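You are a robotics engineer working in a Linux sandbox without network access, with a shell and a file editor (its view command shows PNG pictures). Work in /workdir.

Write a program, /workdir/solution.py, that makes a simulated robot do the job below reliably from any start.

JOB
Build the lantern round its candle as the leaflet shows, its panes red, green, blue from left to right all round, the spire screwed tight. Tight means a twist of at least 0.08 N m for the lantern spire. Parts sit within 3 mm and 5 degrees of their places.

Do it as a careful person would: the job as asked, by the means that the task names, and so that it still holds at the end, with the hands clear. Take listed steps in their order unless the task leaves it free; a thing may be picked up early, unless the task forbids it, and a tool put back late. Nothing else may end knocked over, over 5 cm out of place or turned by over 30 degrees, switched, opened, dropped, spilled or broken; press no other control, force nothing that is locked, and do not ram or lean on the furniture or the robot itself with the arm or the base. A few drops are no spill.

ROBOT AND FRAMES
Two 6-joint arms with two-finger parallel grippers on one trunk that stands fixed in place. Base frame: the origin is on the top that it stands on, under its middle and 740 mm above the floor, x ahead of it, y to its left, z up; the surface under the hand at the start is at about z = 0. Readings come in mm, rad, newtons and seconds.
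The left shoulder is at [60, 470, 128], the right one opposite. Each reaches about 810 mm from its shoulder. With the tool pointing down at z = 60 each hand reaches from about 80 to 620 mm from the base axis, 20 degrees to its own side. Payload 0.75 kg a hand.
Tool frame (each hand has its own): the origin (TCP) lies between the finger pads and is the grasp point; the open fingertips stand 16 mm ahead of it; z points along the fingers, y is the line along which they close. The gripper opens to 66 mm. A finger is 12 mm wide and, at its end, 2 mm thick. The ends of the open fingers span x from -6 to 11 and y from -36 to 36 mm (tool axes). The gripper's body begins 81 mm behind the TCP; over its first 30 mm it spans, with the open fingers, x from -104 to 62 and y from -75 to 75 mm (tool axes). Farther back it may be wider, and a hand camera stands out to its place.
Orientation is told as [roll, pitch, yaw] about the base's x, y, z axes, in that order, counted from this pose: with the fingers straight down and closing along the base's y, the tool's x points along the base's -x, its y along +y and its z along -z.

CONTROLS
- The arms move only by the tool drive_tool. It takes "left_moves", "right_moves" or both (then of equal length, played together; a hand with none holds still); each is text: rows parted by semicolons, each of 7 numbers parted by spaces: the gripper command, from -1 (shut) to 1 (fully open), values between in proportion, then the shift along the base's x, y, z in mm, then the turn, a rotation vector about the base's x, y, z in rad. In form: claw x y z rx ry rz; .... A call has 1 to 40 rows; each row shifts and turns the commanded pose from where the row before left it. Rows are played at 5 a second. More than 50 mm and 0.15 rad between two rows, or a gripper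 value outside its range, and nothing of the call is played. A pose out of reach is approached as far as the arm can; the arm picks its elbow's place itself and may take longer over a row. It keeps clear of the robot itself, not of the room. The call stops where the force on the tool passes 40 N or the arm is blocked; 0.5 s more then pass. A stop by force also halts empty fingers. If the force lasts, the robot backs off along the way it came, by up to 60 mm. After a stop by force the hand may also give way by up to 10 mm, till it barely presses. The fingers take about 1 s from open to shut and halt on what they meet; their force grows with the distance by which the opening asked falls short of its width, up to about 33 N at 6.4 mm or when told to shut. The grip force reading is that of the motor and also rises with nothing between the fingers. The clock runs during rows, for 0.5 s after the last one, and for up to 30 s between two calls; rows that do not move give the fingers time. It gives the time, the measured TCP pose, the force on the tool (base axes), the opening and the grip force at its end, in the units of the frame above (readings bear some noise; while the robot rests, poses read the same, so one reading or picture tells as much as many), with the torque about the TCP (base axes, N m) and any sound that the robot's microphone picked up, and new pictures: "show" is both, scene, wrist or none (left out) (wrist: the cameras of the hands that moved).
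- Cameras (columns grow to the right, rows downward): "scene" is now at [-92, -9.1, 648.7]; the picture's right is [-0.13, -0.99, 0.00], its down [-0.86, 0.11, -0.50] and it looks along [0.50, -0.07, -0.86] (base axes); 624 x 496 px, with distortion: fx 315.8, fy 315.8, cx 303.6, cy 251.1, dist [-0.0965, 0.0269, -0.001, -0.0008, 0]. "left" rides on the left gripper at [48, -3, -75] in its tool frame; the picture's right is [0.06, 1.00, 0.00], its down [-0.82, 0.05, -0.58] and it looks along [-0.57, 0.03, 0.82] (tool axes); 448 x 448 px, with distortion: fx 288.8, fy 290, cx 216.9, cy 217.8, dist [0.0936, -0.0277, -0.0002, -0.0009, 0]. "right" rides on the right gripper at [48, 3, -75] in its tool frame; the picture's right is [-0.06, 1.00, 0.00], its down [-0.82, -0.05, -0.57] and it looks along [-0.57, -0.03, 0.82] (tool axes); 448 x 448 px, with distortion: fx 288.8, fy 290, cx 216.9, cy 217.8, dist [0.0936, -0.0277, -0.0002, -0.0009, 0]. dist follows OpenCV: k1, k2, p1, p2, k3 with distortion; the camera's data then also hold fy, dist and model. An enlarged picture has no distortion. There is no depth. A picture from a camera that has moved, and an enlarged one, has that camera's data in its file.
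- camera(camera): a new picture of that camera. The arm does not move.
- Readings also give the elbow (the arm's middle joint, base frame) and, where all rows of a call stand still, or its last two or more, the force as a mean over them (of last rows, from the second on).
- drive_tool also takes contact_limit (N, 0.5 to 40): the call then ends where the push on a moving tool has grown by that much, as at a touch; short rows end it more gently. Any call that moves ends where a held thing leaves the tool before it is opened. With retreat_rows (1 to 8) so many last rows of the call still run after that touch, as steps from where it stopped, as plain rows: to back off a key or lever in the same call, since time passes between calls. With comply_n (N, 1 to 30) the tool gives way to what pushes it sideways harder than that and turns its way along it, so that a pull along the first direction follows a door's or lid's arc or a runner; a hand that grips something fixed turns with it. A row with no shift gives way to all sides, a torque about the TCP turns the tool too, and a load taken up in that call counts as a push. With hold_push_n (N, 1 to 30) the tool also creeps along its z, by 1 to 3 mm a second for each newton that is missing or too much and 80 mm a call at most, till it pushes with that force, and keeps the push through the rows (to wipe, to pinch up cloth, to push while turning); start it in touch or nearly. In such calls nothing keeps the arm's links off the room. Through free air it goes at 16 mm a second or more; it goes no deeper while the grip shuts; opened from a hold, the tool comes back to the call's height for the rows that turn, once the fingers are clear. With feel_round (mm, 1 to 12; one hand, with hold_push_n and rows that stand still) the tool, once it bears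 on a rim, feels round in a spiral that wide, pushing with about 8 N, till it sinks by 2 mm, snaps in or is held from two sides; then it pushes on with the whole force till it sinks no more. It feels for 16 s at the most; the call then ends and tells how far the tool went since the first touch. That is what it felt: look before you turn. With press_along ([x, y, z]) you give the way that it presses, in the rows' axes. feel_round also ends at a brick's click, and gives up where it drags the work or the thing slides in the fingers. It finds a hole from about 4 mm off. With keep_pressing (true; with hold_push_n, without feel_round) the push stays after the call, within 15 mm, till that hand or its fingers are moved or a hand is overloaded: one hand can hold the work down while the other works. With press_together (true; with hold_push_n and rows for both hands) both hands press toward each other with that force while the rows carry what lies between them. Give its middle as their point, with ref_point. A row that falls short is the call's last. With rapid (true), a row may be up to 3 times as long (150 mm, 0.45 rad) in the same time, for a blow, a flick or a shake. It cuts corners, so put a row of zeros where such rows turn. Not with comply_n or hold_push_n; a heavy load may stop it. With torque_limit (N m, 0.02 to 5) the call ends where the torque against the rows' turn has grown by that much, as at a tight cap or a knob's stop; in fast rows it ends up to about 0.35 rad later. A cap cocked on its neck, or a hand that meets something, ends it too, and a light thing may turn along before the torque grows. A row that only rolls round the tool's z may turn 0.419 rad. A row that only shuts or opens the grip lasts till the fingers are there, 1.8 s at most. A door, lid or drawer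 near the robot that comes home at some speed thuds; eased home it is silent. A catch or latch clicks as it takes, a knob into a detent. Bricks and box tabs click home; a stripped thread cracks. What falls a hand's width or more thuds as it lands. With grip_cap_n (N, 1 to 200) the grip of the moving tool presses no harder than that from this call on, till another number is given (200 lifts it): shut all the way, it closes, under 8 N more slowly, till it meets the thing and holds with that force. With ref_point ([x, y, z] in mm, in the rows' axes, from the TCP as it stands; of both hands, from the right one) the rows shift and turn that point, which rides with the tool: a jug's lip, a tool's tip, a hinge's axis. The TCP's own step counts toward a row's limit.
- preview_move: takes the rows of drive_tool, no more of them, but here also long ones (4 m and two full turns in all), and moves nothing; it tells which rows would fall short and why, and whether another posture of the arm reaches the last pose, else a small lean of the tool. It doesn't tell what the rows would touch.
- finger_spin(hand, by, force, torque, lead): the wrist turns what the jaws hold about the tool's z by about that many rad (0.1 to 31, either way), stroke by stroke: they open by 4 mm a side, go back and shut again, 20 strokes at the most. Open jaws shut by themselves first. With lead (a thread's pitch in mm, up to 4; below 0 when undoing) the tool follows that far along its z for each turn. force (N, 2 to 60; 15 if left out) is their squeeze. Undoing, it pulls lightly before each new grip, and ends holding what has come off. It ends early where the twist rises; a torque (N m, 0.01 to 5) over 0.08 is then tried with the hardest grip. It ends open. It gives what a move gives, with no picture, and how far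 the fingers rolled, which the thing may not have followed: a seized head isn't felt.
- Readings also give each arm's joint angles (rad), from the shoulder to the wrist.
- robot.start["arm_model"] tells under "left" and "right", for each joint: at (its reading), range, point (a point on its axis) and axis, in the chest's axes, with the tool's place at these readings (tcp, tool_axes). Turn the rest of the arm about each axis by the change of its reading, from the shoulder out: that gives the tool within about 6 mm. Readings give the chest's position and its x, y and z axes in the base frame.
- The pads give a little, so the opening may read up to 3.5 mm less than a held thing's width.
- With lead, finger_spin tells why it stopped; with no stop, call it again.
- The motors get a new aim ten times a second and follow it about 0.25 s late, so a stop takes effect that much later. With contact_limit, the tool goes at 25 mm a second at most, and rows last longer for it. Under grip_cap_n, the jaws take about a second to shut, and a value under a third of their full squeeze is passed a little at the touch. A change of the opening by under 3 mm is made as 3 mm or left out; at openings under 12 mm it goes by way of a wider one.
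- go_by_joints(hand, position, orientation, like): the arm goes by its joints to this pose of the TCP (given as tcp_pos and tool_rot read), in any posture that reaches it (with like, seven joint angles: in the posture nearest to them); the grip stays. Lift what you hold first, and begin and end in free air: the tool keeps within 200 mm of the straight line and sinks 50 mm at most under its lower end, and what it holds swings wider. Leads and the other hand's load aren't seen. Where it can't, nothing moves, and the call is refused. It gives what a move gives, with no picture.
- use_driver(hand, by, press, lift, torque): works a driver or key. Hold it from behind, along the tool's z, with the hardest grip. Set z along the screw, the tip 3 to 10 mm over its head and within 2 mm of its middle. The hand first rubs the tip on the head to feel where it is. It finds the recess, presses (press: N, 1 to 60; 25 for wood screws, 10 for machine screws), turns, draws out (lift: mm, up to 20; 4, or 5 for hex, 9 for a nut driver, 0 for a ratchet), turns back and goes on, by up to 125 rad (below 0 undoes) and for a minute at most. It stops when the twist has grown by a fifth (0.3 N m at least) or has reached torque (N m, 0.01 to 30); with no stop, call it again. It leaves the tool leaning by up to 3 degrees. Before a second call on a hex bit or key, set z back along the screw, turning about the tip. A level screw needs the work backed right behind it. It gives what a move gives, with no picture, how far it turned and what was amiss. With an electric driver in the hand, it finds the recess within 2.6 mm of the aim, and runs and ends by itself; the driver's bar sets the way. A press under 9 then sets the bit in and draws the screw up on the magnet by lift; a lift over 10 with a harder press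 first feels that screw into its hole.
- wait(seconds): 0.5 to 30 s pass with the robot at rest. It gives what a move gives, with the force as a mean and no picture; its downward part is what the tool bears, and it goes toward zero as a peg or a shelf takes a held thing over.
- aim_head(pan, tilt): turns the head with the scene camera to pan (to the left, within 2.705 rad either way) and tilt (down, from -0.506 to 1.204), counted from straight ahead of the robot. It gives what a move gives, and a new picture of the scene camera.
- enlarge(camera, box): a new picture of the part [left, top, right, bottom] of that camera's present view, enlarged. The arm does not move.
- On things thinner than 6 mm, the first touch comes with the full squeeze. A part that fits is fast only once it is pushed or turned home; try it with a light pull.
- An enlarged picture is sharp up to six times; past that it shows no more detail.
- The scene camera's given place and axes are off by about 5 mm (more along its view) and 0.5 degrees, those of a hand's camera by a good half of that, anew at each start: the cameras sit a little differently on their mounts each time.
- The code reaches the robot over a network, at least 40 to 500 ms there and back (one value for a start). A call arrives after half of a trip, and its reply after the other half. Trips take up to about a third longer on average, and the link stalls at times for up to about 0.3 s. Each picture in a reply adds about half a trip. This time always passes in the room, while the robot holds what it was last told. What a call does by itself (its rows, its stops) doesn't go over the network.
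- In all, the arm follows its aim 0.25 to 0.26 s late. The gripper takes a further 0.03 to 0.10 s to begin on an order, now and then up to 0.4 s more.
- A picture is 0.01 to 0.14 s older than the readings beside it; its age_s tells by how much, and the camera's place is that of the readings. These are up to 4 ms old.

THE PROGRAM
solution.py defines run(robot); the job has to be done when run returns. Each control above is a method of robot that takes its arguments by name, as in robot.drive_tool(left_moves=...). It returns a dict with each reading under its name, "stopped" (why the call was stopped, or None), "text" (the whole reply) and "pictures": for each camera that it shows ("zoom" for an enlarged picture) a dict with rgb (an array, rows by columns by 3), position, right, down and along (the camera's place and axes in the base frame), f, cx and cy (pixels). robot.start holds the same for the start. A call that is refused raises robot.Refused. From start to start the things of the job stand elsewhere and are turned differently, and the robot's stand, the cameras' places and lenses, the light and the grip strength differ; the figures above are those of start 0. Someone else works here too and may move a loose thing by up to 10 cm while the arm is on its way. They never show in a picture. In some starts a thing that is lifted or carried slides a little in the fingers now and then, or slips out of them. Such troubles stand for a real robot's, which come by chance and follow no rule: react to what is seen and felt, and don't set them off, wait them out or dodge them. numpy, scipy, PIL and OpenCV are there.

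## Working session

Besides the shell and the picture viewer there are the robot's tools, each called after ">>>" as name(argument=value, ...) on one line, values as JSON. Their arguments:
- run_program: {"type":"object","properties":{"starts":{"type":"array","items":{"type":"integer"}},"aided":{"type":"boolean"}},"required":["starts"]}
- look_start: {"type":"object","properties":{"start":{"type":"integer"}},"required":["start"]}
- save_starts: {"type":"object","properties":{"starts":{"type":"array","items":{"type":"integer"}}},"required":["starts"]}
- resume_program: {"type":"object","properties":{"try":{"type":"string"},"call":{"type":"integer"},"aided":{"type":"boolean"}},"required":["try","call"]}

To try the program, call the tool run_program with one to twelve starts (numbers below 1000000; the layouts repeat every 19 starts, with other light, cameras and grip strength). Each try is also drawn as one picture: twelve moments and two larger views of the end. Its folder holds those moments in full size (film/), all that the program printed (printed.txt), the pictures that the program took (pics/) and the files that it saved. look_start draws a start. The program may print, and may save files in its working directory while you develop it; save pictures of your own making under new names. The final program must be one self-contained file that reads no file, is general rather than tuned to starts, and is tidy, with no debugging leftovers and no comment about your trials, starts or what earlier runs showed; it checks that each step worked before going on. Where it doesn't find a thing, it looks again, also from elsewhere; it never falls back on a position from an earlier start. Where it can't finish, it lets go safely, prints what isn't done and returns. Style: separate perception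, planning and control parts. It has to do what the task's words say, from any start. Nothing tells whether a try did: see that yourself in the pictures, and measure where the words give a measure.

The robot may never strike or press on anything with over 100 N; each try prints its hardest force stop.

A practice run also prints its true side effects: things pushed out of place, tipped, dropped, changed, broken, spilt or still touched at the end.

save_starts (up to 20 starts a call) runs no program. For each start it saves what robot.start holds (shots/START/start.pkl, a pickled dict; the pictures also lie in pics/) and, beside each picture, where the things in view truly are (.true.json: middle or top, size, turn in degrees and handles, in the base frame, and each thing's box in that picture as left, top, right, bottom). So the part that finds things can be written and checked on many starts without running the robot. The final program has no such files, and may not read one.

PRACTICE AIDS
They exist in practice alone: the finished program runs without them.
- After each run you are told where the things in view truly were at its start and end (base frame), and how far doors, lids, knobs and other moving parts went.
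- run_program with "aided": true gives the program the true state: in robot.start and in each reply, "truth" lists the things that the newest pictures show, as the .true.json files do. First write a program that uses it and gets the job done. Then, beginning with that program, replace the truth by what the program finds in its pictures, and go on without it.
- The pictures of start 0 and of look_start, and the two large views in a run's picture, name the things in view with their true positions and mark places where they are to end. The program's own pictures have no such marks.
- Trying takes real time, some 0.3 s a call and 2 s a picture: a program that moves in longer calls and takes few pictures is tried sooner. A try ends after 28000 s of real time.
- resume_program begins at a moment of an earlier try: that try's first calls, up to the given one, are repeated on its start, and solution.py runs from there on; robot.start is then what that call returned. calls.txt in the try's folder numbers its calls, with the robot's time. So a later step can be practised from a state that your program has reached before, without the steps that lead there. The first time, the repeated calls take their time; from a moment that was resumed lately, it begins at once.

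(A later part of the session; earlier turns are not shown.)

```bash
cd /workdir && cat src/k_grasps.py src/j_planner.py
```

```text
from j_planner import *
# =============================================================================
# Planning: grasps, viewpoints and the building site
# =============================================================================

STANDOFF, HOVER = 35.0, 12.0
FOOT_ROOM = 100.0


def grip(height, azimuth, tilt, pad=PAD):
    """The tool's pose in a part's frame: the pads meet its axis at that height, from above at no tilt."""
    return shift(z=height) @ turn(EZ, azimuth) @ turn(EY, -tilt) @ pose(axes=FINGERS_DOWN) @ pose(-pad)


class Handling:
    """How an upright part is gripped, how deep it sits in its rack and in its seat, and how well to aim it."""

    def __init__(self, width, play, heights, azimuths, tilts, rack_depth, seat_depth, aim=1.0, pad=PAD):
        self.width, self.play = width, play
        self.rack_depth, self.seat_depth, self.aim = rack_depth, seat_depth, aim
        self.grips = [(0.5 * rank + (tilt / 18) ** 2 + 0.2 * (tilt < 0), grip(height, azimuth, tilt * DEG, pad))
                      for rank, height in enumerate(heights) for tilt in tilts
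                      for azimuth in np.arange(azimuths) * 2 * np.pi / azimuths]


HANDLING = {
    "foot": Handling(29.0, 10, [27], 36, [0, 12, 24], 0, 0),
    "candle": Handling(22.0, 12, [44], 12, [0, 12, 24, 36], 0, 17),
    "post": Handling(15.8, 9, [62, 70, 79], 24, [0, 10, 20, 30], 16, PEG_LENGTH),
    "pane": Handling(3.0, 10, [50, 60, 38], 2, [0, 8, 16, 24, 32, -8, -16], 18, POST_TOP - FOOT_TOP),
    "roof": Handling(26.0, 12, [61.5], 12, [0, 12, 24, 36], 0, 9),
    "spire": Handling(28.0, 8, [12.5], 12, [0], 0, STUD_TOP - KNOB_TOP, aim=0.7, pad=PAD * EZ),
}
# Held by its edges, a pane can be set in with the hand leaning across it, which reaches the far slots.
# It leans so that the camera faces the pane.
HANDLING["pane"].grips += [(2 + (tilt / 18) ** 3, grip(82, side * np.pi / 2, tilt * DEG))
                           for tilt in (12, 18, 24, 30) for side in (-1, 1)]
LYING_HEIGHTS = {"candle": 44, "post": 80, "pane": 62, "spire": 10.5}
SLANTED, SQUARE = (55, 48, 42, 62), (90, 105, 75, 120, 60, 132, 48)


def grip_width(part, grasp):
    """How wide the part is between the fingers; a pane may be held by its faces or by its edges."""
    return PANE_WIDTH if part.name == "pane" and abs(grasp[0, 1]) > 0.7 else HANDLING[part.name].width


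def opening_for(part, grasp):
    return min(FULL_OPENING, grip_width(part, grasp) + 2 * HANDLING[part.name].play)


def depth_in(part, base):
    handling = HANDLING[part.name]
    return handling.rack_depth if base.name.endswith("rack") else handling.seat_depth


def lift_for(part):
    """How high a part is lifted so that it is clear even if it slides in the fingers."""
    return HANDLING[part.name].rack_depth + HOVER + part.slide


def backed_off(part, grasp, gap):
    """The grasp drawn back along the fingers till their tips are that far from the part."""
    return grasp @ shift(z=min(0.0, apply(inverse(grasp), part.shape.corners)[:, 2].min()) - FINGERTIP - gap)


def plan_transfer(planner, part, start, seats, depth, grips):
    """The best grasp for taking a part at a start and setting it that deep into one of the seats; and its cost."""
    above, lifted = shift(z=depth + 2 * HOVER), shift(z=lift_for(part))
    options = {}
    for cost, grasp in grips:
        opening = opening_for(part, grasp)
        taking = [start @ backed_off(part, grasp, STANDOFF), start @ grasp, lifted @ start @ grasp]
        if all(planner.posture(tool)[0] < np.inf for tool in taking):
            if box_gap(apply(inverse(grasp), part.shape.skin), 0, hand_boxes(opening)) > 1:
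                options.setdefault((grip_width(part, grasp), opening), []).extend(
                    (cost, [*taking, above @ seat @ grasp, shift(z=0.3 * depth) @ seat @ grasp], grasp) for seat in seats)
    choices = [planner.choose(alike, hand_boxes(*widths)) for widths, alike in options.items()]
    return min(choices, key=lambda choice: choice[1], default=(None, np.inf))


def plan_grasp(planner, part, seats, depth=0.0, grips=None):
    """The best grasp for taking a part from where it is, or None."""
    return plan_transfer(planner, part, part.pose, seats, depth, grips or HANDLING[part.name].grips)[0]


def plan_lying_places(planner, part, spots, seats, depth):
    """The poses at the spots from which a lying part can be taken at a slant and stood in a seat, the best first."""
    places, grips = lying_places(part, spots), lying_grips(part, SLANTED, [0])
    costs = np.array([plan_transfer(planner, part, place, seats, depth, grips)[1] for place in places])
    return [places[k] for k in np.argsort(costs) if costs[k] < costs.min() + 2.5]


def pushing_grips(part, goal):
    """The grips in which one finger pushes the part to its goal."""
    way = unit((inverse(part.pose) @ goal)[:3, 3])
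    return [(cost + 20 * (1 - abs(way @ grasp[:3, 1])), grasp) for cost, grasp in HANDLING[part.name].grips]


def underside(part):
    """The turn about a lying part's axis that takes its x axis to the side on which it lies."""
    angle = heading(-part.pose[2, :3])
    return turn(EZ, np.copysign(np.pi / 2, angle) if part.name == "pane" else angle)


def lying_grips(part, slants, leans=(0, 15, -15, 27, -27)):
    """The grips on a lying part in which the fingers make these angles with its axis and lean so far aside.

    They are drawn back till the fingertips reach just to its underside.
    """
    floor = apply(inverse(underside(part)), part.shape.corners)[:, 0].max()
    grips = []
    for rank, slant in enumerate(slants):
        for aside in leans if part.name != "pane" else [0]:
            for azimuth, sign in ((0, 1), (np.pi, -1)):
                grasp = grip(LYING_HEIGHTS[part.name], azimuth + aside * DEG, sign * slant * DEG)
                half = opening_for(part, underside(part) @ grasp) / 2 + 2
                tips = np.vstack([FINGER_END + side * half * EY for side in (-1, 1)])
                back = max(0.0, apply(grasp, tips)[:, 0].max() - floor)
                if back < 5 or not aside:
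                    grips.append((0.3 * rank + abs(aside) / 12, underside(part) @ shift(x=-back) @ grasp))
    return grips


def standing_places(part, spots):
    """Upright poses at the spots. A part that was lying is set on its rim, from where it rocks upright."""
    places = [upright((*spot, 0), yaw) for spot in spots for yaw in np.arange(12) * np.pi / 6]
    if part.holder is not None or not part.lying:
        return places
    rim = shift(x=0.7 * part.shape.bounds[1, 0])
    return [place @ rim @ turn(EY, 10 * DEG) @ inverse(underside(part) @ rim) for place in places]


def lying_places(part, spots):
    """Poses at the spots in which a lying part is level, with the same side down."""
    level = turn(EY, np.pi / 2) @ inverse(underside(part)) @ pose(-part.centre)
    return [part.settled(upright((*spot, 0), yaw) @ level) for spot in spots for yaw in np.arange(12) * np.pi / 6]


def plan_spots(world, part, reaches, keep_out=()):
    """Free places on the table, the best first; reaches tells how far each arm gets with ease."""
    points = np.vstack([STAND.skin, *keep_out] + [apply(t.pose, t.shape.skin) for t in world.known([part])])
    points = points[points[:, 2] < 200]
    grid = np.array([(x, y) for x in range(80, 441, 15) for y in range(-330, 331, 15)], float)
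    rooms = np.array([(np.linalg.norm(points[:, :2] - spot, axis=1) - 0.2 * points[:, 2]).min() for spot in grid])
    costs = (np.maximum(0, 70 - rooms) / 15) ** 2 + np.linalg.norm(grid - part.middle[:2], axis=1) / 300
    for arm, easy in reaches:
        reach = np.linalg.norm(grid - arm.chain.shoulder[:2], axis=1)
        costs += (np.maximum(0, reach - easy) / 30) ** 2 + (np.maximum(0, 260 - reach) / 30) ** 2
    costs[rooms < part.centre[2] + 15] = np.inf
    spots = []
    for k in np.argsort(costs):
        if costs[k] < costs.min() + 3 and all(np.linalg.norm(grid[k] - spot) > 40 for spot in spots):
            spots.append(grid[k])
            if len(spots) == 3:
                break
    return spots


def plan_seat(planner, part, seats, depth):
    """Which of the seats suits the part as it is held; the earlier ones are preferred."""
    grasp = inverse(part.local)
    options = [(0.1 * k, [shift(z=height) @ seat @ grasp for height in (depth + HOVER, 0.3 * depth)], k)
               for k, seat in enumerate(seats)]
    return planner.choose(options, hand_boxes(planner.arm.width, planner.arm.width + 8), least_gap=0.0)[0]


def plan_view(planner, target, distance, tilt=0.0, roll=None, least_gap=TRAVEL_GAP):
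    """A tool pose from which the camera sees the target clear of the fingers; tilt and roll are wishes."""
    arm = planner.arm
    azimuth = heading(target - arm.chain.shoulder)
    rolls = np.arange(-150, 180, 30) if roll is None else roll + np.array([0, -20, 20, -40, 40])
    options = []
    for more in (0, 10, 20, 30, 45):
        for rolled in rolls:
            for scale in (1.0, 0.85, 1.2):
                axes = (turn(EZ, azimuth) @ turn(EY, -(tilt + more) * DEG) @ turn(EZ, rolled * DEG))[:3, :3] @ FINGERS_DOWN
                sight = arm.mount[:3, 3] + scale * distance * np.array([-0.26, 0, 0.966])
                tool = pose(target - axes @ sight, axes)
                cost = (more / 15) ** 2 + 5 * abs(scale - 1) + (0 if roll is None else ((rolled - roll) / 15) ** 2)
                options.append((cost, [tool], tool))
    return planner.choose(options, hand_boxes(arm.width), least_gap, planner.load)[0]


def plan_slide(world, post_arm, pane_arm, movable):
    """The corners of the way on which to slide the foot to where both arms can work on it, and its turn there.

    Far from the arm that sets the panes, a post is to point away from it, so that no slot lies straight across.
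    """
    here = world.foot.pose[:2, 3]
    points = np.vstack([STAND.skin] + [apply(t.pose, t.shape.skin) for t in world.known([world.foot, *movable])])
    points = points[points[:, 2] < 40, :2]
    room = min(FOOT_ROOM, way_gap(points, here, here) - 1)

    def cost(site):
        posts, panes = (np.linalg.norm(site - arm.chain.shoulder[:2]) for arm in (post_arm, pane_arm))
        return (max(0.0, panes - 460) / 10) ** 2 + (max(0.0, posts - 505) / 14) ** 2 + np.linalg.norm(site - here) / 40

    grid = [np.array([x, y], float) for x in range(165, 330, 5) for y in range(-120, 200, 5)]
    sites = [here] * bool(room > FOOT_ROOM - 8) + [site for site in grid if way_gap(points, site, site) >= FOOT_ROOM]
    sites.sort(key=cost)
    direct = [site for site in sites if way_gap(points, here, site) >= room] or [here]
    way = [here, direct[0]]
    if sites and cost(direct[0]) > cost(sites[0]) + 8:
        stops = [stop for stop in direct if way_gap(points, stop, sites[0]) >= FOOT_ROOM]
        if stops:
            stop = min(stops, key=lambda stop: np.linalg.norm([stop - here, stop - sites[0]], axis=1).sum())
            way = [here, stop, sites[0]]
    away, yaw = way[-1] - pane_arm.chain.shoulder[:2], heading(world.foot.pose[:3, 0])
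    return np.array(way), wrap(heading(away) - yaw, SIXTH) * (np.linalg.norm(away) > 468)


def building_room(way):
    """Points round the foot's way and round the lantern that will stand at its end."""
    ring, way = polar(FOOT.bounds[1, 0], np.arange(24) * np.pi / 12), np.c_[way, np.zeros(len(way))]
    swept = [ring + place for start, end in zip(way, way[1:]) for place in np.linspace(start, end, 8)]
    return np.vstack([*swept, ring + way[-1] + POST_TOP * EZ])


def way_gap(points, start, end):
    """The least distance of points on the table from a straight way."""
    way, offsets = (end - start)[:2], points[:, :2] - start[:2]
    along = np.clip(offsets @ way / (way @ way + 1e-9), 0, 1)
    return np.linalg.norm(offsets - along[:, None] * way, axis=1).min()
from h_arm import *
# =============================================================================
# Planning: postures, clearance and routes
# =============================================================================

LONGEST_STRETCH, EASY_STRETCH = 594.0, 520.0
TRAVEL_GAP = 25.0
PALM_BOXES = [((-35, -76, -110), (30, 76, -70)), ((30, -12, -97), (62, 12, -68)),
              ((-120, -30, -145), (-30, 30, -90)), ((-40, -40, -235), (40, 40, -110))]
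FINGER_SECTIONS = [(6, 16, -5, 10, 6.5), (-5, 6, -9.5, 12.5, 11), (-15, -5, -13, 14.5, 15.5),
                   (-28, -15, -17.5, 17, 20), (-42, -28, -22.5, 20.5, 25.5), (-70, -42, -30, 29, 30)]
LINK_RADIUS = 45.0
LIFTS = [(0, 0), (-0.1, 0), (-0.22, 0), (-0.4, 0.1), (-0.7, 0.4)]


def hand_boxes(width, opening=0.0):
    """The gripper, as low and high corners of boxes in the tool's frame; the fingers may open from their width."""
    inner, outer = width / 2, max(width, opening) / 2
    fingers = [((x0, y0, z0), (x1, y1, z1)) for z0, z1, x0, x1, thick in FINGER_SECTIONS
               for y0, y1 in ((inner, outer + thick), (-outer - thick, -inner))]
    return np.array(PALM_BOXES + fingers, float)


def box_gap(points, radii, boxes):
    """The least distance between balls and boxes that lie along the axes."""
    beyond = np.abs(points[:, None] - boxes.mean(1)) - np.ptp(boxes, axis=1) / 2
    distance = np.linalg.norm(np.maximum(beyond, 0), axis=2) + np.minimum(beyond.max(2), 0)
    return (distance.T - radii).min(initial=1000.0)


class Planner:
    """Plans for one arm among the things as they are known now."""

    def __init__(self, world, arm, other, ignore=()):
        self.arm, self.load = arm, world.load_of(arm)
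        self.postures = {}
        skins = [STAND.skin] + [apply(t.pose, t.shape.skin) for t in world.known([*ignore, *self.load])]
        hand = Shape()
        for low, high in hand_boxes(other.width):
            hand.box(low, high, weight=0)
        skins.append(apply(other.pose, hand.skin))
        joints = other.chain.frames(other.q + other.offsets)[1]
        links = np.vstack([np.linspace(joints[a], joints[b], 10) for a, b in ((1, 2), (2, 4))])
        self.points = np.vstack(skins + [links])
        self.radii = np.r_[np.zeros(len(self.points) - len(links)), np.full(len(links), LINK_RADIUS)]
        self.foreign = np.linalg.norm(self.points[:, :2] - arm.chain.shoulder[:2], axis=1) > 112

    def posture(self, tool):
        """The strain of reaching a pose (infinite if it cannot be done) and the joint angles."""
        key = tool.tobytes()
        if key not in self.postures:
            chain = self.arm.chain
            stretch, q = chain.stretch(tool), chain.solve(tool)
            strain = np.inf
            if q is not None and stretch <= LONGEST_STRETCH:
                q = q - self.arm.offsets
                room = np.minimum(q - chain.limits[:, 0], chain.limits[:, 1] - q)
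                if room.min() > 0.08 and q[4] > 0.35:
                    strain = ((max(0.0, stretch - EASY_STRETCH) / 45) ** 3 + 0.5 * q[3] ** 2
                              + 25 * (np.maximum(0.35 - room, 0) ** 2).sum() + 4 * max(0.0, 0.9 - q[4]) ** 2)
            self.postures[key] = strain, q
        return self.postures[key]

    def gap(self, q, boxes, load=()):
        """The least distance of arm, hand and a load that may have slid from all else.

        The fingertips may come near the table.
        """
        tool, joints, _ = self.arm.chain.frames(q + self.arm.offsets)
        near = np.linalg.norm(self.points - apply(tool, (0, 0, -70)), axis=1) < 250
        points, radii = apply(inverse(tool), self.points[near]), self.radii[near]
        lowest = tool[2, 3] + np.minimum(*(boxes * tool[2, :3]).transpose(1, 0, 2)).sum(1)
        gaps = [box_gap(points, radii, boxes), lowest[:len(PALM_BOXES)].min(), 2 * lowest.min() + 8]
        for thing in load:
            slid = shift(z=-thing.slide) @ tool @ thing.local
            gaps.append(box_gap(apply(inverse(slid), self.points[near]), radii, thing.shape.bounds[None]))
            gaps.append(apply(slid, thing.shape.corners)[:, 2].min())
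        for a, b in ((1, 2), (2, 4)):
            offsets, link = self.points[self.foreign] - joints[a], joints[b] - joints[a]
            along = np.clip(offsets @ link / (link @ link), 0, 1)
            distance = np.linalg.norm(offsets - along[:, None] * link, axis=1)
            gaps.append((distance - self.radii[self.foreign]).min() - LINK_RADIUS)
        return min(gaps)

    def choose(self, options, boxes, least_gap=3.0, load=()):
        """Of options (cost, tool poses, result), the result of the cheapest that is reachable and clear.

        Also gives its cost, which is infinite if there is none.
        """
        ranked, now = [], self.arm.q
        for cost, tools, result in options:
            strains, postures = zip(*(self.posture(tool) for tool in tools))
            if max(strains) < np.inf:
                ranked.append((cost + 2 * np.mean(strains) + 0.12 * np.abs(postures[0] - now).sum(), postures, result))
        best, gaps = (None, np.inf), {}
        for cost, postures, result in sorted(ranked, key=lambda entry: entry[0]):
            if cost >= best[1]:
                break
            for q in postures:
                if id(q) not in gaps:
                    gaps[id(q)] = self.gap(q, boxes, load)
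                if gaps[id(q)] < least_gap:
                    break
            else:
                cost += 0.03 * max(0.0, least_gap + 9 - min(gaps[id(q)] for q in postures)) ** 2
                best = min(best, (result, cost), key=lambda entry: entry[1])
        return best

    def route(self, goal):
        """The corners of a clear way in joint space; the arm rises at both ends as far as need be."""
        arm, start, boxes = self.arm, self.arm.q, hand_boxes(self.arm.width)
        ends = [(arm.tool_at(q)[:3, 3], self.gap(q, boxes, self.load)) for q in (start, goal)]

        def shortfall(a, b):
            worst = 0.0
            for q in np.linspace(a, b, 3 + int(arm.travel(a, b) / 22)):
                place = arm.tool_at(q)[:3, 3]
                wanted = min(TRAVEL_GAP, *(min(gap, 14.0) - 2 + 0.12 * np.linalg.norm(place - end) for end, gap in ends))
                worst = max(worst, wanted - self.gap(q, boxes, self.load))
            return worst

        def raised(q, lift):
            limits = arm.chain.limits
            return np.clip(q + (0, *lift, 0, 0, 0), limits[:, 0] + 0.05, limits[:, 1] - 0.05) if any(lift) else q

        pairs = sorted(((a, b) for a in LIFTS for b in LIFTS), key=lambda pair: -pair[0][0] - pair[1][0])
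        legs, best = {}, (np.inf, None)
        for a, b in pairs:
            corners = [start, raised(start, a), raised(goal, b), goal]
            worst = 0.0
            for key, k in ((("up", a), 0), (("down", b), 2), ((a, b), 1)):
                if key not in legs and worst < best[0]:
                    legs[key] = shortfall(corners[k], corners[k + 1])
                worst = max(worst, legs.get(key, 0.0))
            if worst < best[0]:
                best = worst, [q for before, q in zip(corners, corners[1:]) if q is not before]
            if worst == 0:
                break
        if best[0] > 12:
            raise Trouble(f"the {arm.side} arm has no clear way")
        return best[1]
```

```bash
cd /workdir && cat src/l_skills.py
```

```text
from k_grasps import *
from i_calibration import *
from devhooks import *  # dev
# =============================================================================
# Control: looking, taking and setting down
# =============================================================================

CALIBRATION_VIEWS = [(0, 0), (25, 90), (25, -90), (20, 155)]
PECK = 7.0
SHOULDER_LIFTS = {"post": 0.08, "spire": 0.07}


class Lost(Trouble):
    """A thing is not where it was thought to be."""

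    def __init__(self, thing):
        super().__init__(f"the {thing.name} is not where it was")
        self.thing = thing


class Skills:
    def __init__(self, robot):
        self.link = Link(robot)
        self.world = World()
        self.head = Head(self.link)
        self.arms = [Arm(self.link, side) for side in ("left", "right")]
        self.calibrated = []

    def other(self, arm):
        return self.arms[arm is self.arms[0]]

    def nearest(self, *points):
        return min(self.arms, key=lambda arm: np.linalg.norm(np.array(points) - arm.chain.shoulder, axis=1).max())

    def planner(self, arm, ignore=()):
        return Planner(self.world, arm, self.other(arm), ignore)

    def go(self, arm, tool):
        if tool is None:
            raise Trouble(f"the {arm.side} arm has no posture for this")
        arm.swing(self.planner(arm).route(arm.joints_for(tool)))

    def park(self, arm):
        """Draws the arm in and turns it out of the way."""
        tool = pose(arm.chain.shoulder + (200, 0, 170), FINGERS_DOWN)
        if np.linalg.norm(arm.pose[:3, 3] - tool[:3, 3]) < 40:
            return
        if self.world.leaflet.known:
            self.go(arm, tool)
        else:
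            parked = arm.joints_for(tool)
            arm.swing([np.r_[arm.q[0], parked[1:]], parked])

    def withdraw(self, arm):
        """Draws the hand and its load straight up, out from among the things."""
        planner, rise = self.planner(arm), 0.0
        for height in np.arange(0.0, 160.0, 15.0):
            strain, q = planner.posture(shift(z=height) @ arm.pose)
            if strain < np.inf:
                rise = height
                if planner.gap(q, hand_boxes(arm.width), planner.load) > 5:
                    break
        if rise:
            self.hoist(arm, rise)

    def ready(self, arm):
        """Clears the other arm away and makes sure that this one is calibrated."""
        self.park(self.other(arm))
        if arm not in self.calibrated:
            self.calibrate(arm)
            self.calibrated.append(arm)

    def calibrate(self, arm):
        """Finds the errors of the joint readings and of the camera's place from several views of the foot."""
        foot, shots, certainty = self.world.foot, [], SURE
        surveyed = foot.pose
        arm.open_to(FULL_OPENING)
        for tilt, roll in CALIBRATION_VIEWS:
            self.go(arm, plan_view(self.planner(arm), foot.middle, 260, tilt, roll, least_gap=45))
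            if not shots:
                arm.grey = table_colour(arm.look())
                log("  grey", arm.grey)  # dev
            if certainty < 0.9:
                close = arm.look(apply(arm.pose, gripper_shape(arm.width).points), 10)
                close.place(CAMERA_MOUNTS[arm.side])
                mount, support = camera_mount(close, arm.width)
                if support > certainty:
                    arm.mount, certainty = mount, support
            shots.append((arm.q, arm.look()))
            sightings = sight_foot(arm, self.world, shots, 45 / len(shots) ** 0.7)
            supports = [support for _, _, support in sightings]
            log("  calibration", np.array(supports))  # dev
            if max(supports) < 0.4:
                break
            arm.offsets, where, misfit = joint_offsets(arm, sightings, surveyed)
            foot.put(where)
        if min(supports) < SURE or misfit > 2.5:
            arm.offsets = np.zeros(6)
            raise Lost(foot)
        log("calibrated", arm.side, arm.offsets * 1000, "misfit", misfit)  # dev

    def sight(self, arm, thing, reach, turned):
        """Looks at a thing from where the hand is and gives its pose."""
        shape = self.world.assembly(thing)
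        view = arm.look(apply(thing.pose, shape.corners), reach)
        found = find_near(view, self.world, thing, [arm.fingers()], reach, turned, NEAR_BY)
        show(view, shape, found, thing.name, thing.pose)  # dev
        if found.support < SURE:
            raise Lost(thing)
        return found.pose

    def observe(self, arm, thing, reach=12.0, turned=0):
        thing.put(self.sight(arm, thing, reach, turned), thing.holder)

    def spot(self, arm, part):
        """Looks at a part that is to be taken. A pane stands edge-on to the hand, so its rack is looked at."""
        if part.holder is self.world.pane_rack:
            return self.observe(arm, part.holder, 20, 5)
        where = self.sight(arm, part, 20, 10)
        if part.holder is not None:
            part.holder.put(pose((where - part.pose)[:3, 3] * (1, 1, 0)) @ part.holder.pose)
        part.put(where, part.holder)

    def look_from(self, arm, target, tilt, roll=None, distance=270):
        self.go(arm, plan_view(self.planner(arm), target, distance, tilt, roll))

    def take(self, arm, part, seats, depth=0.0, grips=None):
        """Grips the part in a way that suits one of the seats."""
        for looks in range(5):
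            grasp = plan_grasp(self.planner(arm, [part]), part, seats, depth, grips and grips())
            if grasp is None:
                if not looks:
                    self.look_from(arm, part.middle, 0)
                    self.spot(arm, part)
                raise Trouble(f"the {arm.side} arm has no grasp for the {part.name}")
            hover = part.pose @ backed_off(part, grasp, STANDOFF)
            if looks and np.abs(difference(hover, arm.pose) * (1, 1, 1, 30, 30, 30)).max() < 14:
                break
            arm.claw = claw_for(opening_for(part, grasp))
            self.go(arm, hover)
            self.spot(arm, part)
        self.close_on(arm, part, grasp)
        part.put(arm.pose @ inverse(grasp), arm)
        self.check_hold(arm, part)

    def close_on(self, arm, part, grasp):
        near = part.pose @ backed_off(part, grasp, 10)
        arm.arrive(np.vstack([arm.line(near, slowest=6), arm.line(part.pose @ grasp, fastest=15, start=near)]))
        log("at", part.name, difference(arm.pose, part.pose @ grasp) * DD, "tilt", 180 - lean(arm.pose) / DEG)  # dev
        arm.open_to(0)
        log("width", arm.width)  # dev

    def holds(self, arm, part):
        return abs(arm.width - grip_width(part, inverse(part.local))) < 3.5 and arm.width > 0.8

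    def check_hold(self, arm, part):
        if not self.holds(arm, part):
            raise Lost(part)

    def check_grip(self, arm, part):
        """Looks at the held part and notes how it lies in the fingers."""
        self.check_hold(arm, part)
        for stray in (1, 3):
            view = arm.look(apply(part.pose, part.shape.corners), 14 * stray)
            found = find_in_hand(view, part, arm, self.world.screens(part), stray)
            show(view, part.shape, found, "held " + part.name, part.pose)  # dev
            if found.support > CERTAIN:
                break
        if found.support < SURE:
            raise Trouble(f"the {part.name} cannot be made out in the hand")
        part.put(found.pose, arm)
        if part.name == "pane":
            self.check_colour(view, part, [arm.fingers()])

    def check_colour(self, view, pane, screens):
        """A pane that shows another colour than it should was mistaken for one that is still in the rack."""
        shares = dict(zip(PANE_COLOURS, colour_shares(view, pane, pane.pose, screens, PANE_COLOURS)))
        log("  colour", pane.colour, np.array(list(shares.values())))  # dev
        for other in self.world.load_of(self.world.pane_rack):
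            if shares[other.colour] > 0.5 and shares[pane.colour] < 0.1:
                pane.colour, other.colour = other.colour, pane.colour
                raise Trouble(f"the pane in the hand is {pane.colour}")

    def lift(self, arm, part):
        arm.move(shift(z=lift_for(part)) @ arm.pose, fastest=12, slowest=4)
        self.check_hold(arm, part)

    def let_go(self, arm, part, holder=None):
        """Opens the fingers and draws them back from the part."""
        grasp = inverse(part.local)
        part.put(part.pose, holder)
        arm.open_to(opening_for(part, grasp) - 4)
        arm.move(part.pose @ backed_off(part, grasp, HOVER), fastest=20, slowest=5)

    def slide_foot(self, arm, site):
        foot = self.world.foot
        self.take(arm, foot, [site], grips=lambda: pushing_grips(foot, site))
        goal = site @ inverse(foot.local)
        start = shift(z=7) @ arm.pose
        goal[2, 3] = start[2, 3]
        arm.follow(np.vstack([arm.line(start), arm.line(goal, fastest=10, start=start)]), free=False)
        log("dragged", difference(arm.pose, goal) * DD, arm.reading("force"), arm.width)  # dev
        self.let_go(arm, foot)
        foot.put(foot.settled(foot.pose))
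        self.observe(arm, foot, 15, 25)

    def put_down(self, arm, part, places):
        """Sets the held part on the table in one of these poses."""
        k = plan_seat(self.planner(arm), part, places, 0.0)
        if k is None:
            raise Trouble(f"the {part.name} cannot be put down as it is held")
        self.go(arm, shift(z=HOVER + part.slide) @ places[k] @ inverse(part.local))
        self.check_grip(arm, part)
        sunk = apply(places[k], part.shape.corners)[:, 2].min() + 1.0
        arm.follow(arm.line(shift(z=-sunk) @ places[k] @ inverse(part.local), part.local[:3, 3], 6, 2), free=False)
        log("  down", difference(part.pose, places[k]) * DD, arm.reading("force"))  # dev
        self.let_go(arm, part)
        part.put(part.settled(part.pose))
        self.observe(arm, part, 12, 10)

    def align(self, arm, part, base, seats):
        """Holds the part over the seat that suits the hold, low enough to see both, and looks. Gives that seat."""
        depth = depth_in(part, base)
        k = plan_seat(self.planner(arm), part, [base.pose @ seat for seat in seats], depth)
        if k is None:
            raise Trouble(f"the {part.name} cannot be set in as it is held")
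        over = arm.joints_for(self.tool_for(part, base, seats[k], depth + HOVER))
        arm.swing(self.planner(arm).route(over - (0, SHOULDER_LIFTS.get(part.name, 0.055), 0, 0, 0, 0)))
        self.check_grip(arm, part)
        mouth = apply(inverse(arm.pose) @ base.pose @ seats[k], depth * EZ)
        if mouth[0] > 0.9 * arm.mount[0, 3]:
            arm.move(self.tool_for(part, base, seats[k], depth + HOVER), fastest=12)
        if part.name != "roof":
            self.observe(arm, base)
        return seats[k]

    def tool_for(self, part, base, seat, height):
        return base.pose @ shift(z=height) @ seat @ inverse(part.local)

    def offset(self, part, base, seat):
        """Where the part's origin is, seen from its seat."""
        return (inverse(base.pose @ seat) @ part.pose)[:3, 3]

    def lower(self, arm, part, base, seat, height, pace):
        """Lowers the held part towards that height over its seat. Gives the height that it got to."""
        arm.follow(arm.line(self.tool_for(part, base, seat, height), part.local[:3, 3], pace, 2), free=False)
        log("  lower", height, self.offset(part, base, seat), arm.reading("force"))  # dev
        return self.offset(part, base, seat)[2]

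    def centre_over(self, arm, part, base, seat):
        """Steers the held part over the seat's mouth till the readings show it near enough to the middle."""
        lead = np.zeros(3)
        for k, height in enumerate((9, 7, 5, 7, 5, 4)):
            goal = self.tool_for(part, base, seat @ pose(lead), depth_in(part, base) + height)
            arm.move(goal, point=part.local[:3, 3], fastest=8, slowest=2)
            aside = self.offset(part, base, seat) * (1, 1, 0)
            log("  over", self.offset(part, base, seat))  # dev
            if np.linalg.norm(aside) < HANDLING[part.name].aim:
                return seat @ pose(aside / 2)
            lead = np.clip(lead - 0.5 * aside * (k > 0), -1.2, 1.2)
        return seat

    def enter(self, arm, part, base, seats, entered):
        """Brings the held part into the mouth of one of the seats, as entered() tells. Gives that seat."""
        depth = depth_in(part, base)
        for _ in range(8):
            seat = self.align(arm, part, base, seats)
            self.lower(arm, part, base, self.centre_over(arm, part, base, seat), depth - PECK, 3)
            if entered(arm, part, base, seat):
                return seat
            self.hoist(arm, depth + HOVER - self.offset(part, base, seat)[2])
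        raise Trouble(f"the {part.name} does not go in")

    def hoist(self, arm, height):
        arm.follow(arm.line(shift(z=height) @ arm.pose, fastest=8, slowest=2), free=False)

    def sunk_in(self, arm, part, base, seat):
        """Whether the hand got low enough, and the part did not merely slide in the fingers."""
        depth = depth_in(part, base)
        mouth = depth - PECK / 2
        if self.offset(part, base, seat)[2] > mouth:
            return False
        if depth > 2 * PECK:
            mouth -= 4.5
            if self.lower(arm, part, base, seat, depth - PECK - 5.5, 3) > mouth:
                return False
        self.check_grip(arm, part)
        offset = self.offset(part, base, seat)
        log("  seen", offset)  # dev
        return offset[2] < mouth + 0.5 and np.linalg.norm(offset[:2]) < 3

    def caught(self, arm, part, base, seat):
        """Whether the thread has caught: the base then follows a light lift."""
        before, start = self.sight(arm, base, 5, 0), arm.q
        lifted = arm.lift_by_shoulder(2.5)
        followed = (self.sight(arm, base, 7, 0) - before)[2, 3] > 0.4 * lifted > 0.5
        log("  lifted", lifted, "followed", followed)  # dev
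        if followed:
            arm.follow(np.linspace(arm.q, start, 4)[1:], free=False)
        return followed

    def insert(self, arm, part, base, seats):
        """Sets the held part into one of the seats; it slides the last of the way where the hand has no room."""
        seat = self.enter(arm, part, base, seats, self.sunk_in)
        planner, hand = self.planner(arm), hand_boxes(arm.width, opening_for(part, inverse(part.local)) - 4)
        for height in np.arange(-1.0, 0.35 * depth_in(part, base), 2.0):
            if planner.gap(arm.joints_for(self.tool_for(part, base, seat, height)), hand) > 2:
                break
        if all(self.lower(arm, part, base, seat, height - push, 8) > height + 4 for push in (0, 4)):
            raise Trouble(f"the {part.name} sticks")
        self.let_go(arm, part, base)
        part.local = seat
        self.check_seat(arm, part)

    def check_seat(self, arm, part):
        """Looks whether a part that was let go is in its place. A pane that faces the camera shows it by its colour."""
        if part.name == "pane" and abs(part.pose[:3, 1] @ unit(apply(arm.pose, arm.mount[:3, 3]) - part.middle)) > 0.3:
            view, screens = arm.look(apply(part.pose, part.shape.corners), 4), self.world.screens(part) + [arm.fingers()]
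            log("  share", colour_shares(view, part, part.pose, screens, [part.colour]))  # dev
            if colour_shares(view, part, part.pose, screens, [part.colour])[0] > 0.65:
                return
        misplaced = difference(self.sight(arm, part, 4.0, 0), part.pose)[:3]
        log("  seated", misplaced)  # dev
        if np.abs(misplaced).max() > 5:
            raise Lost(part)
```

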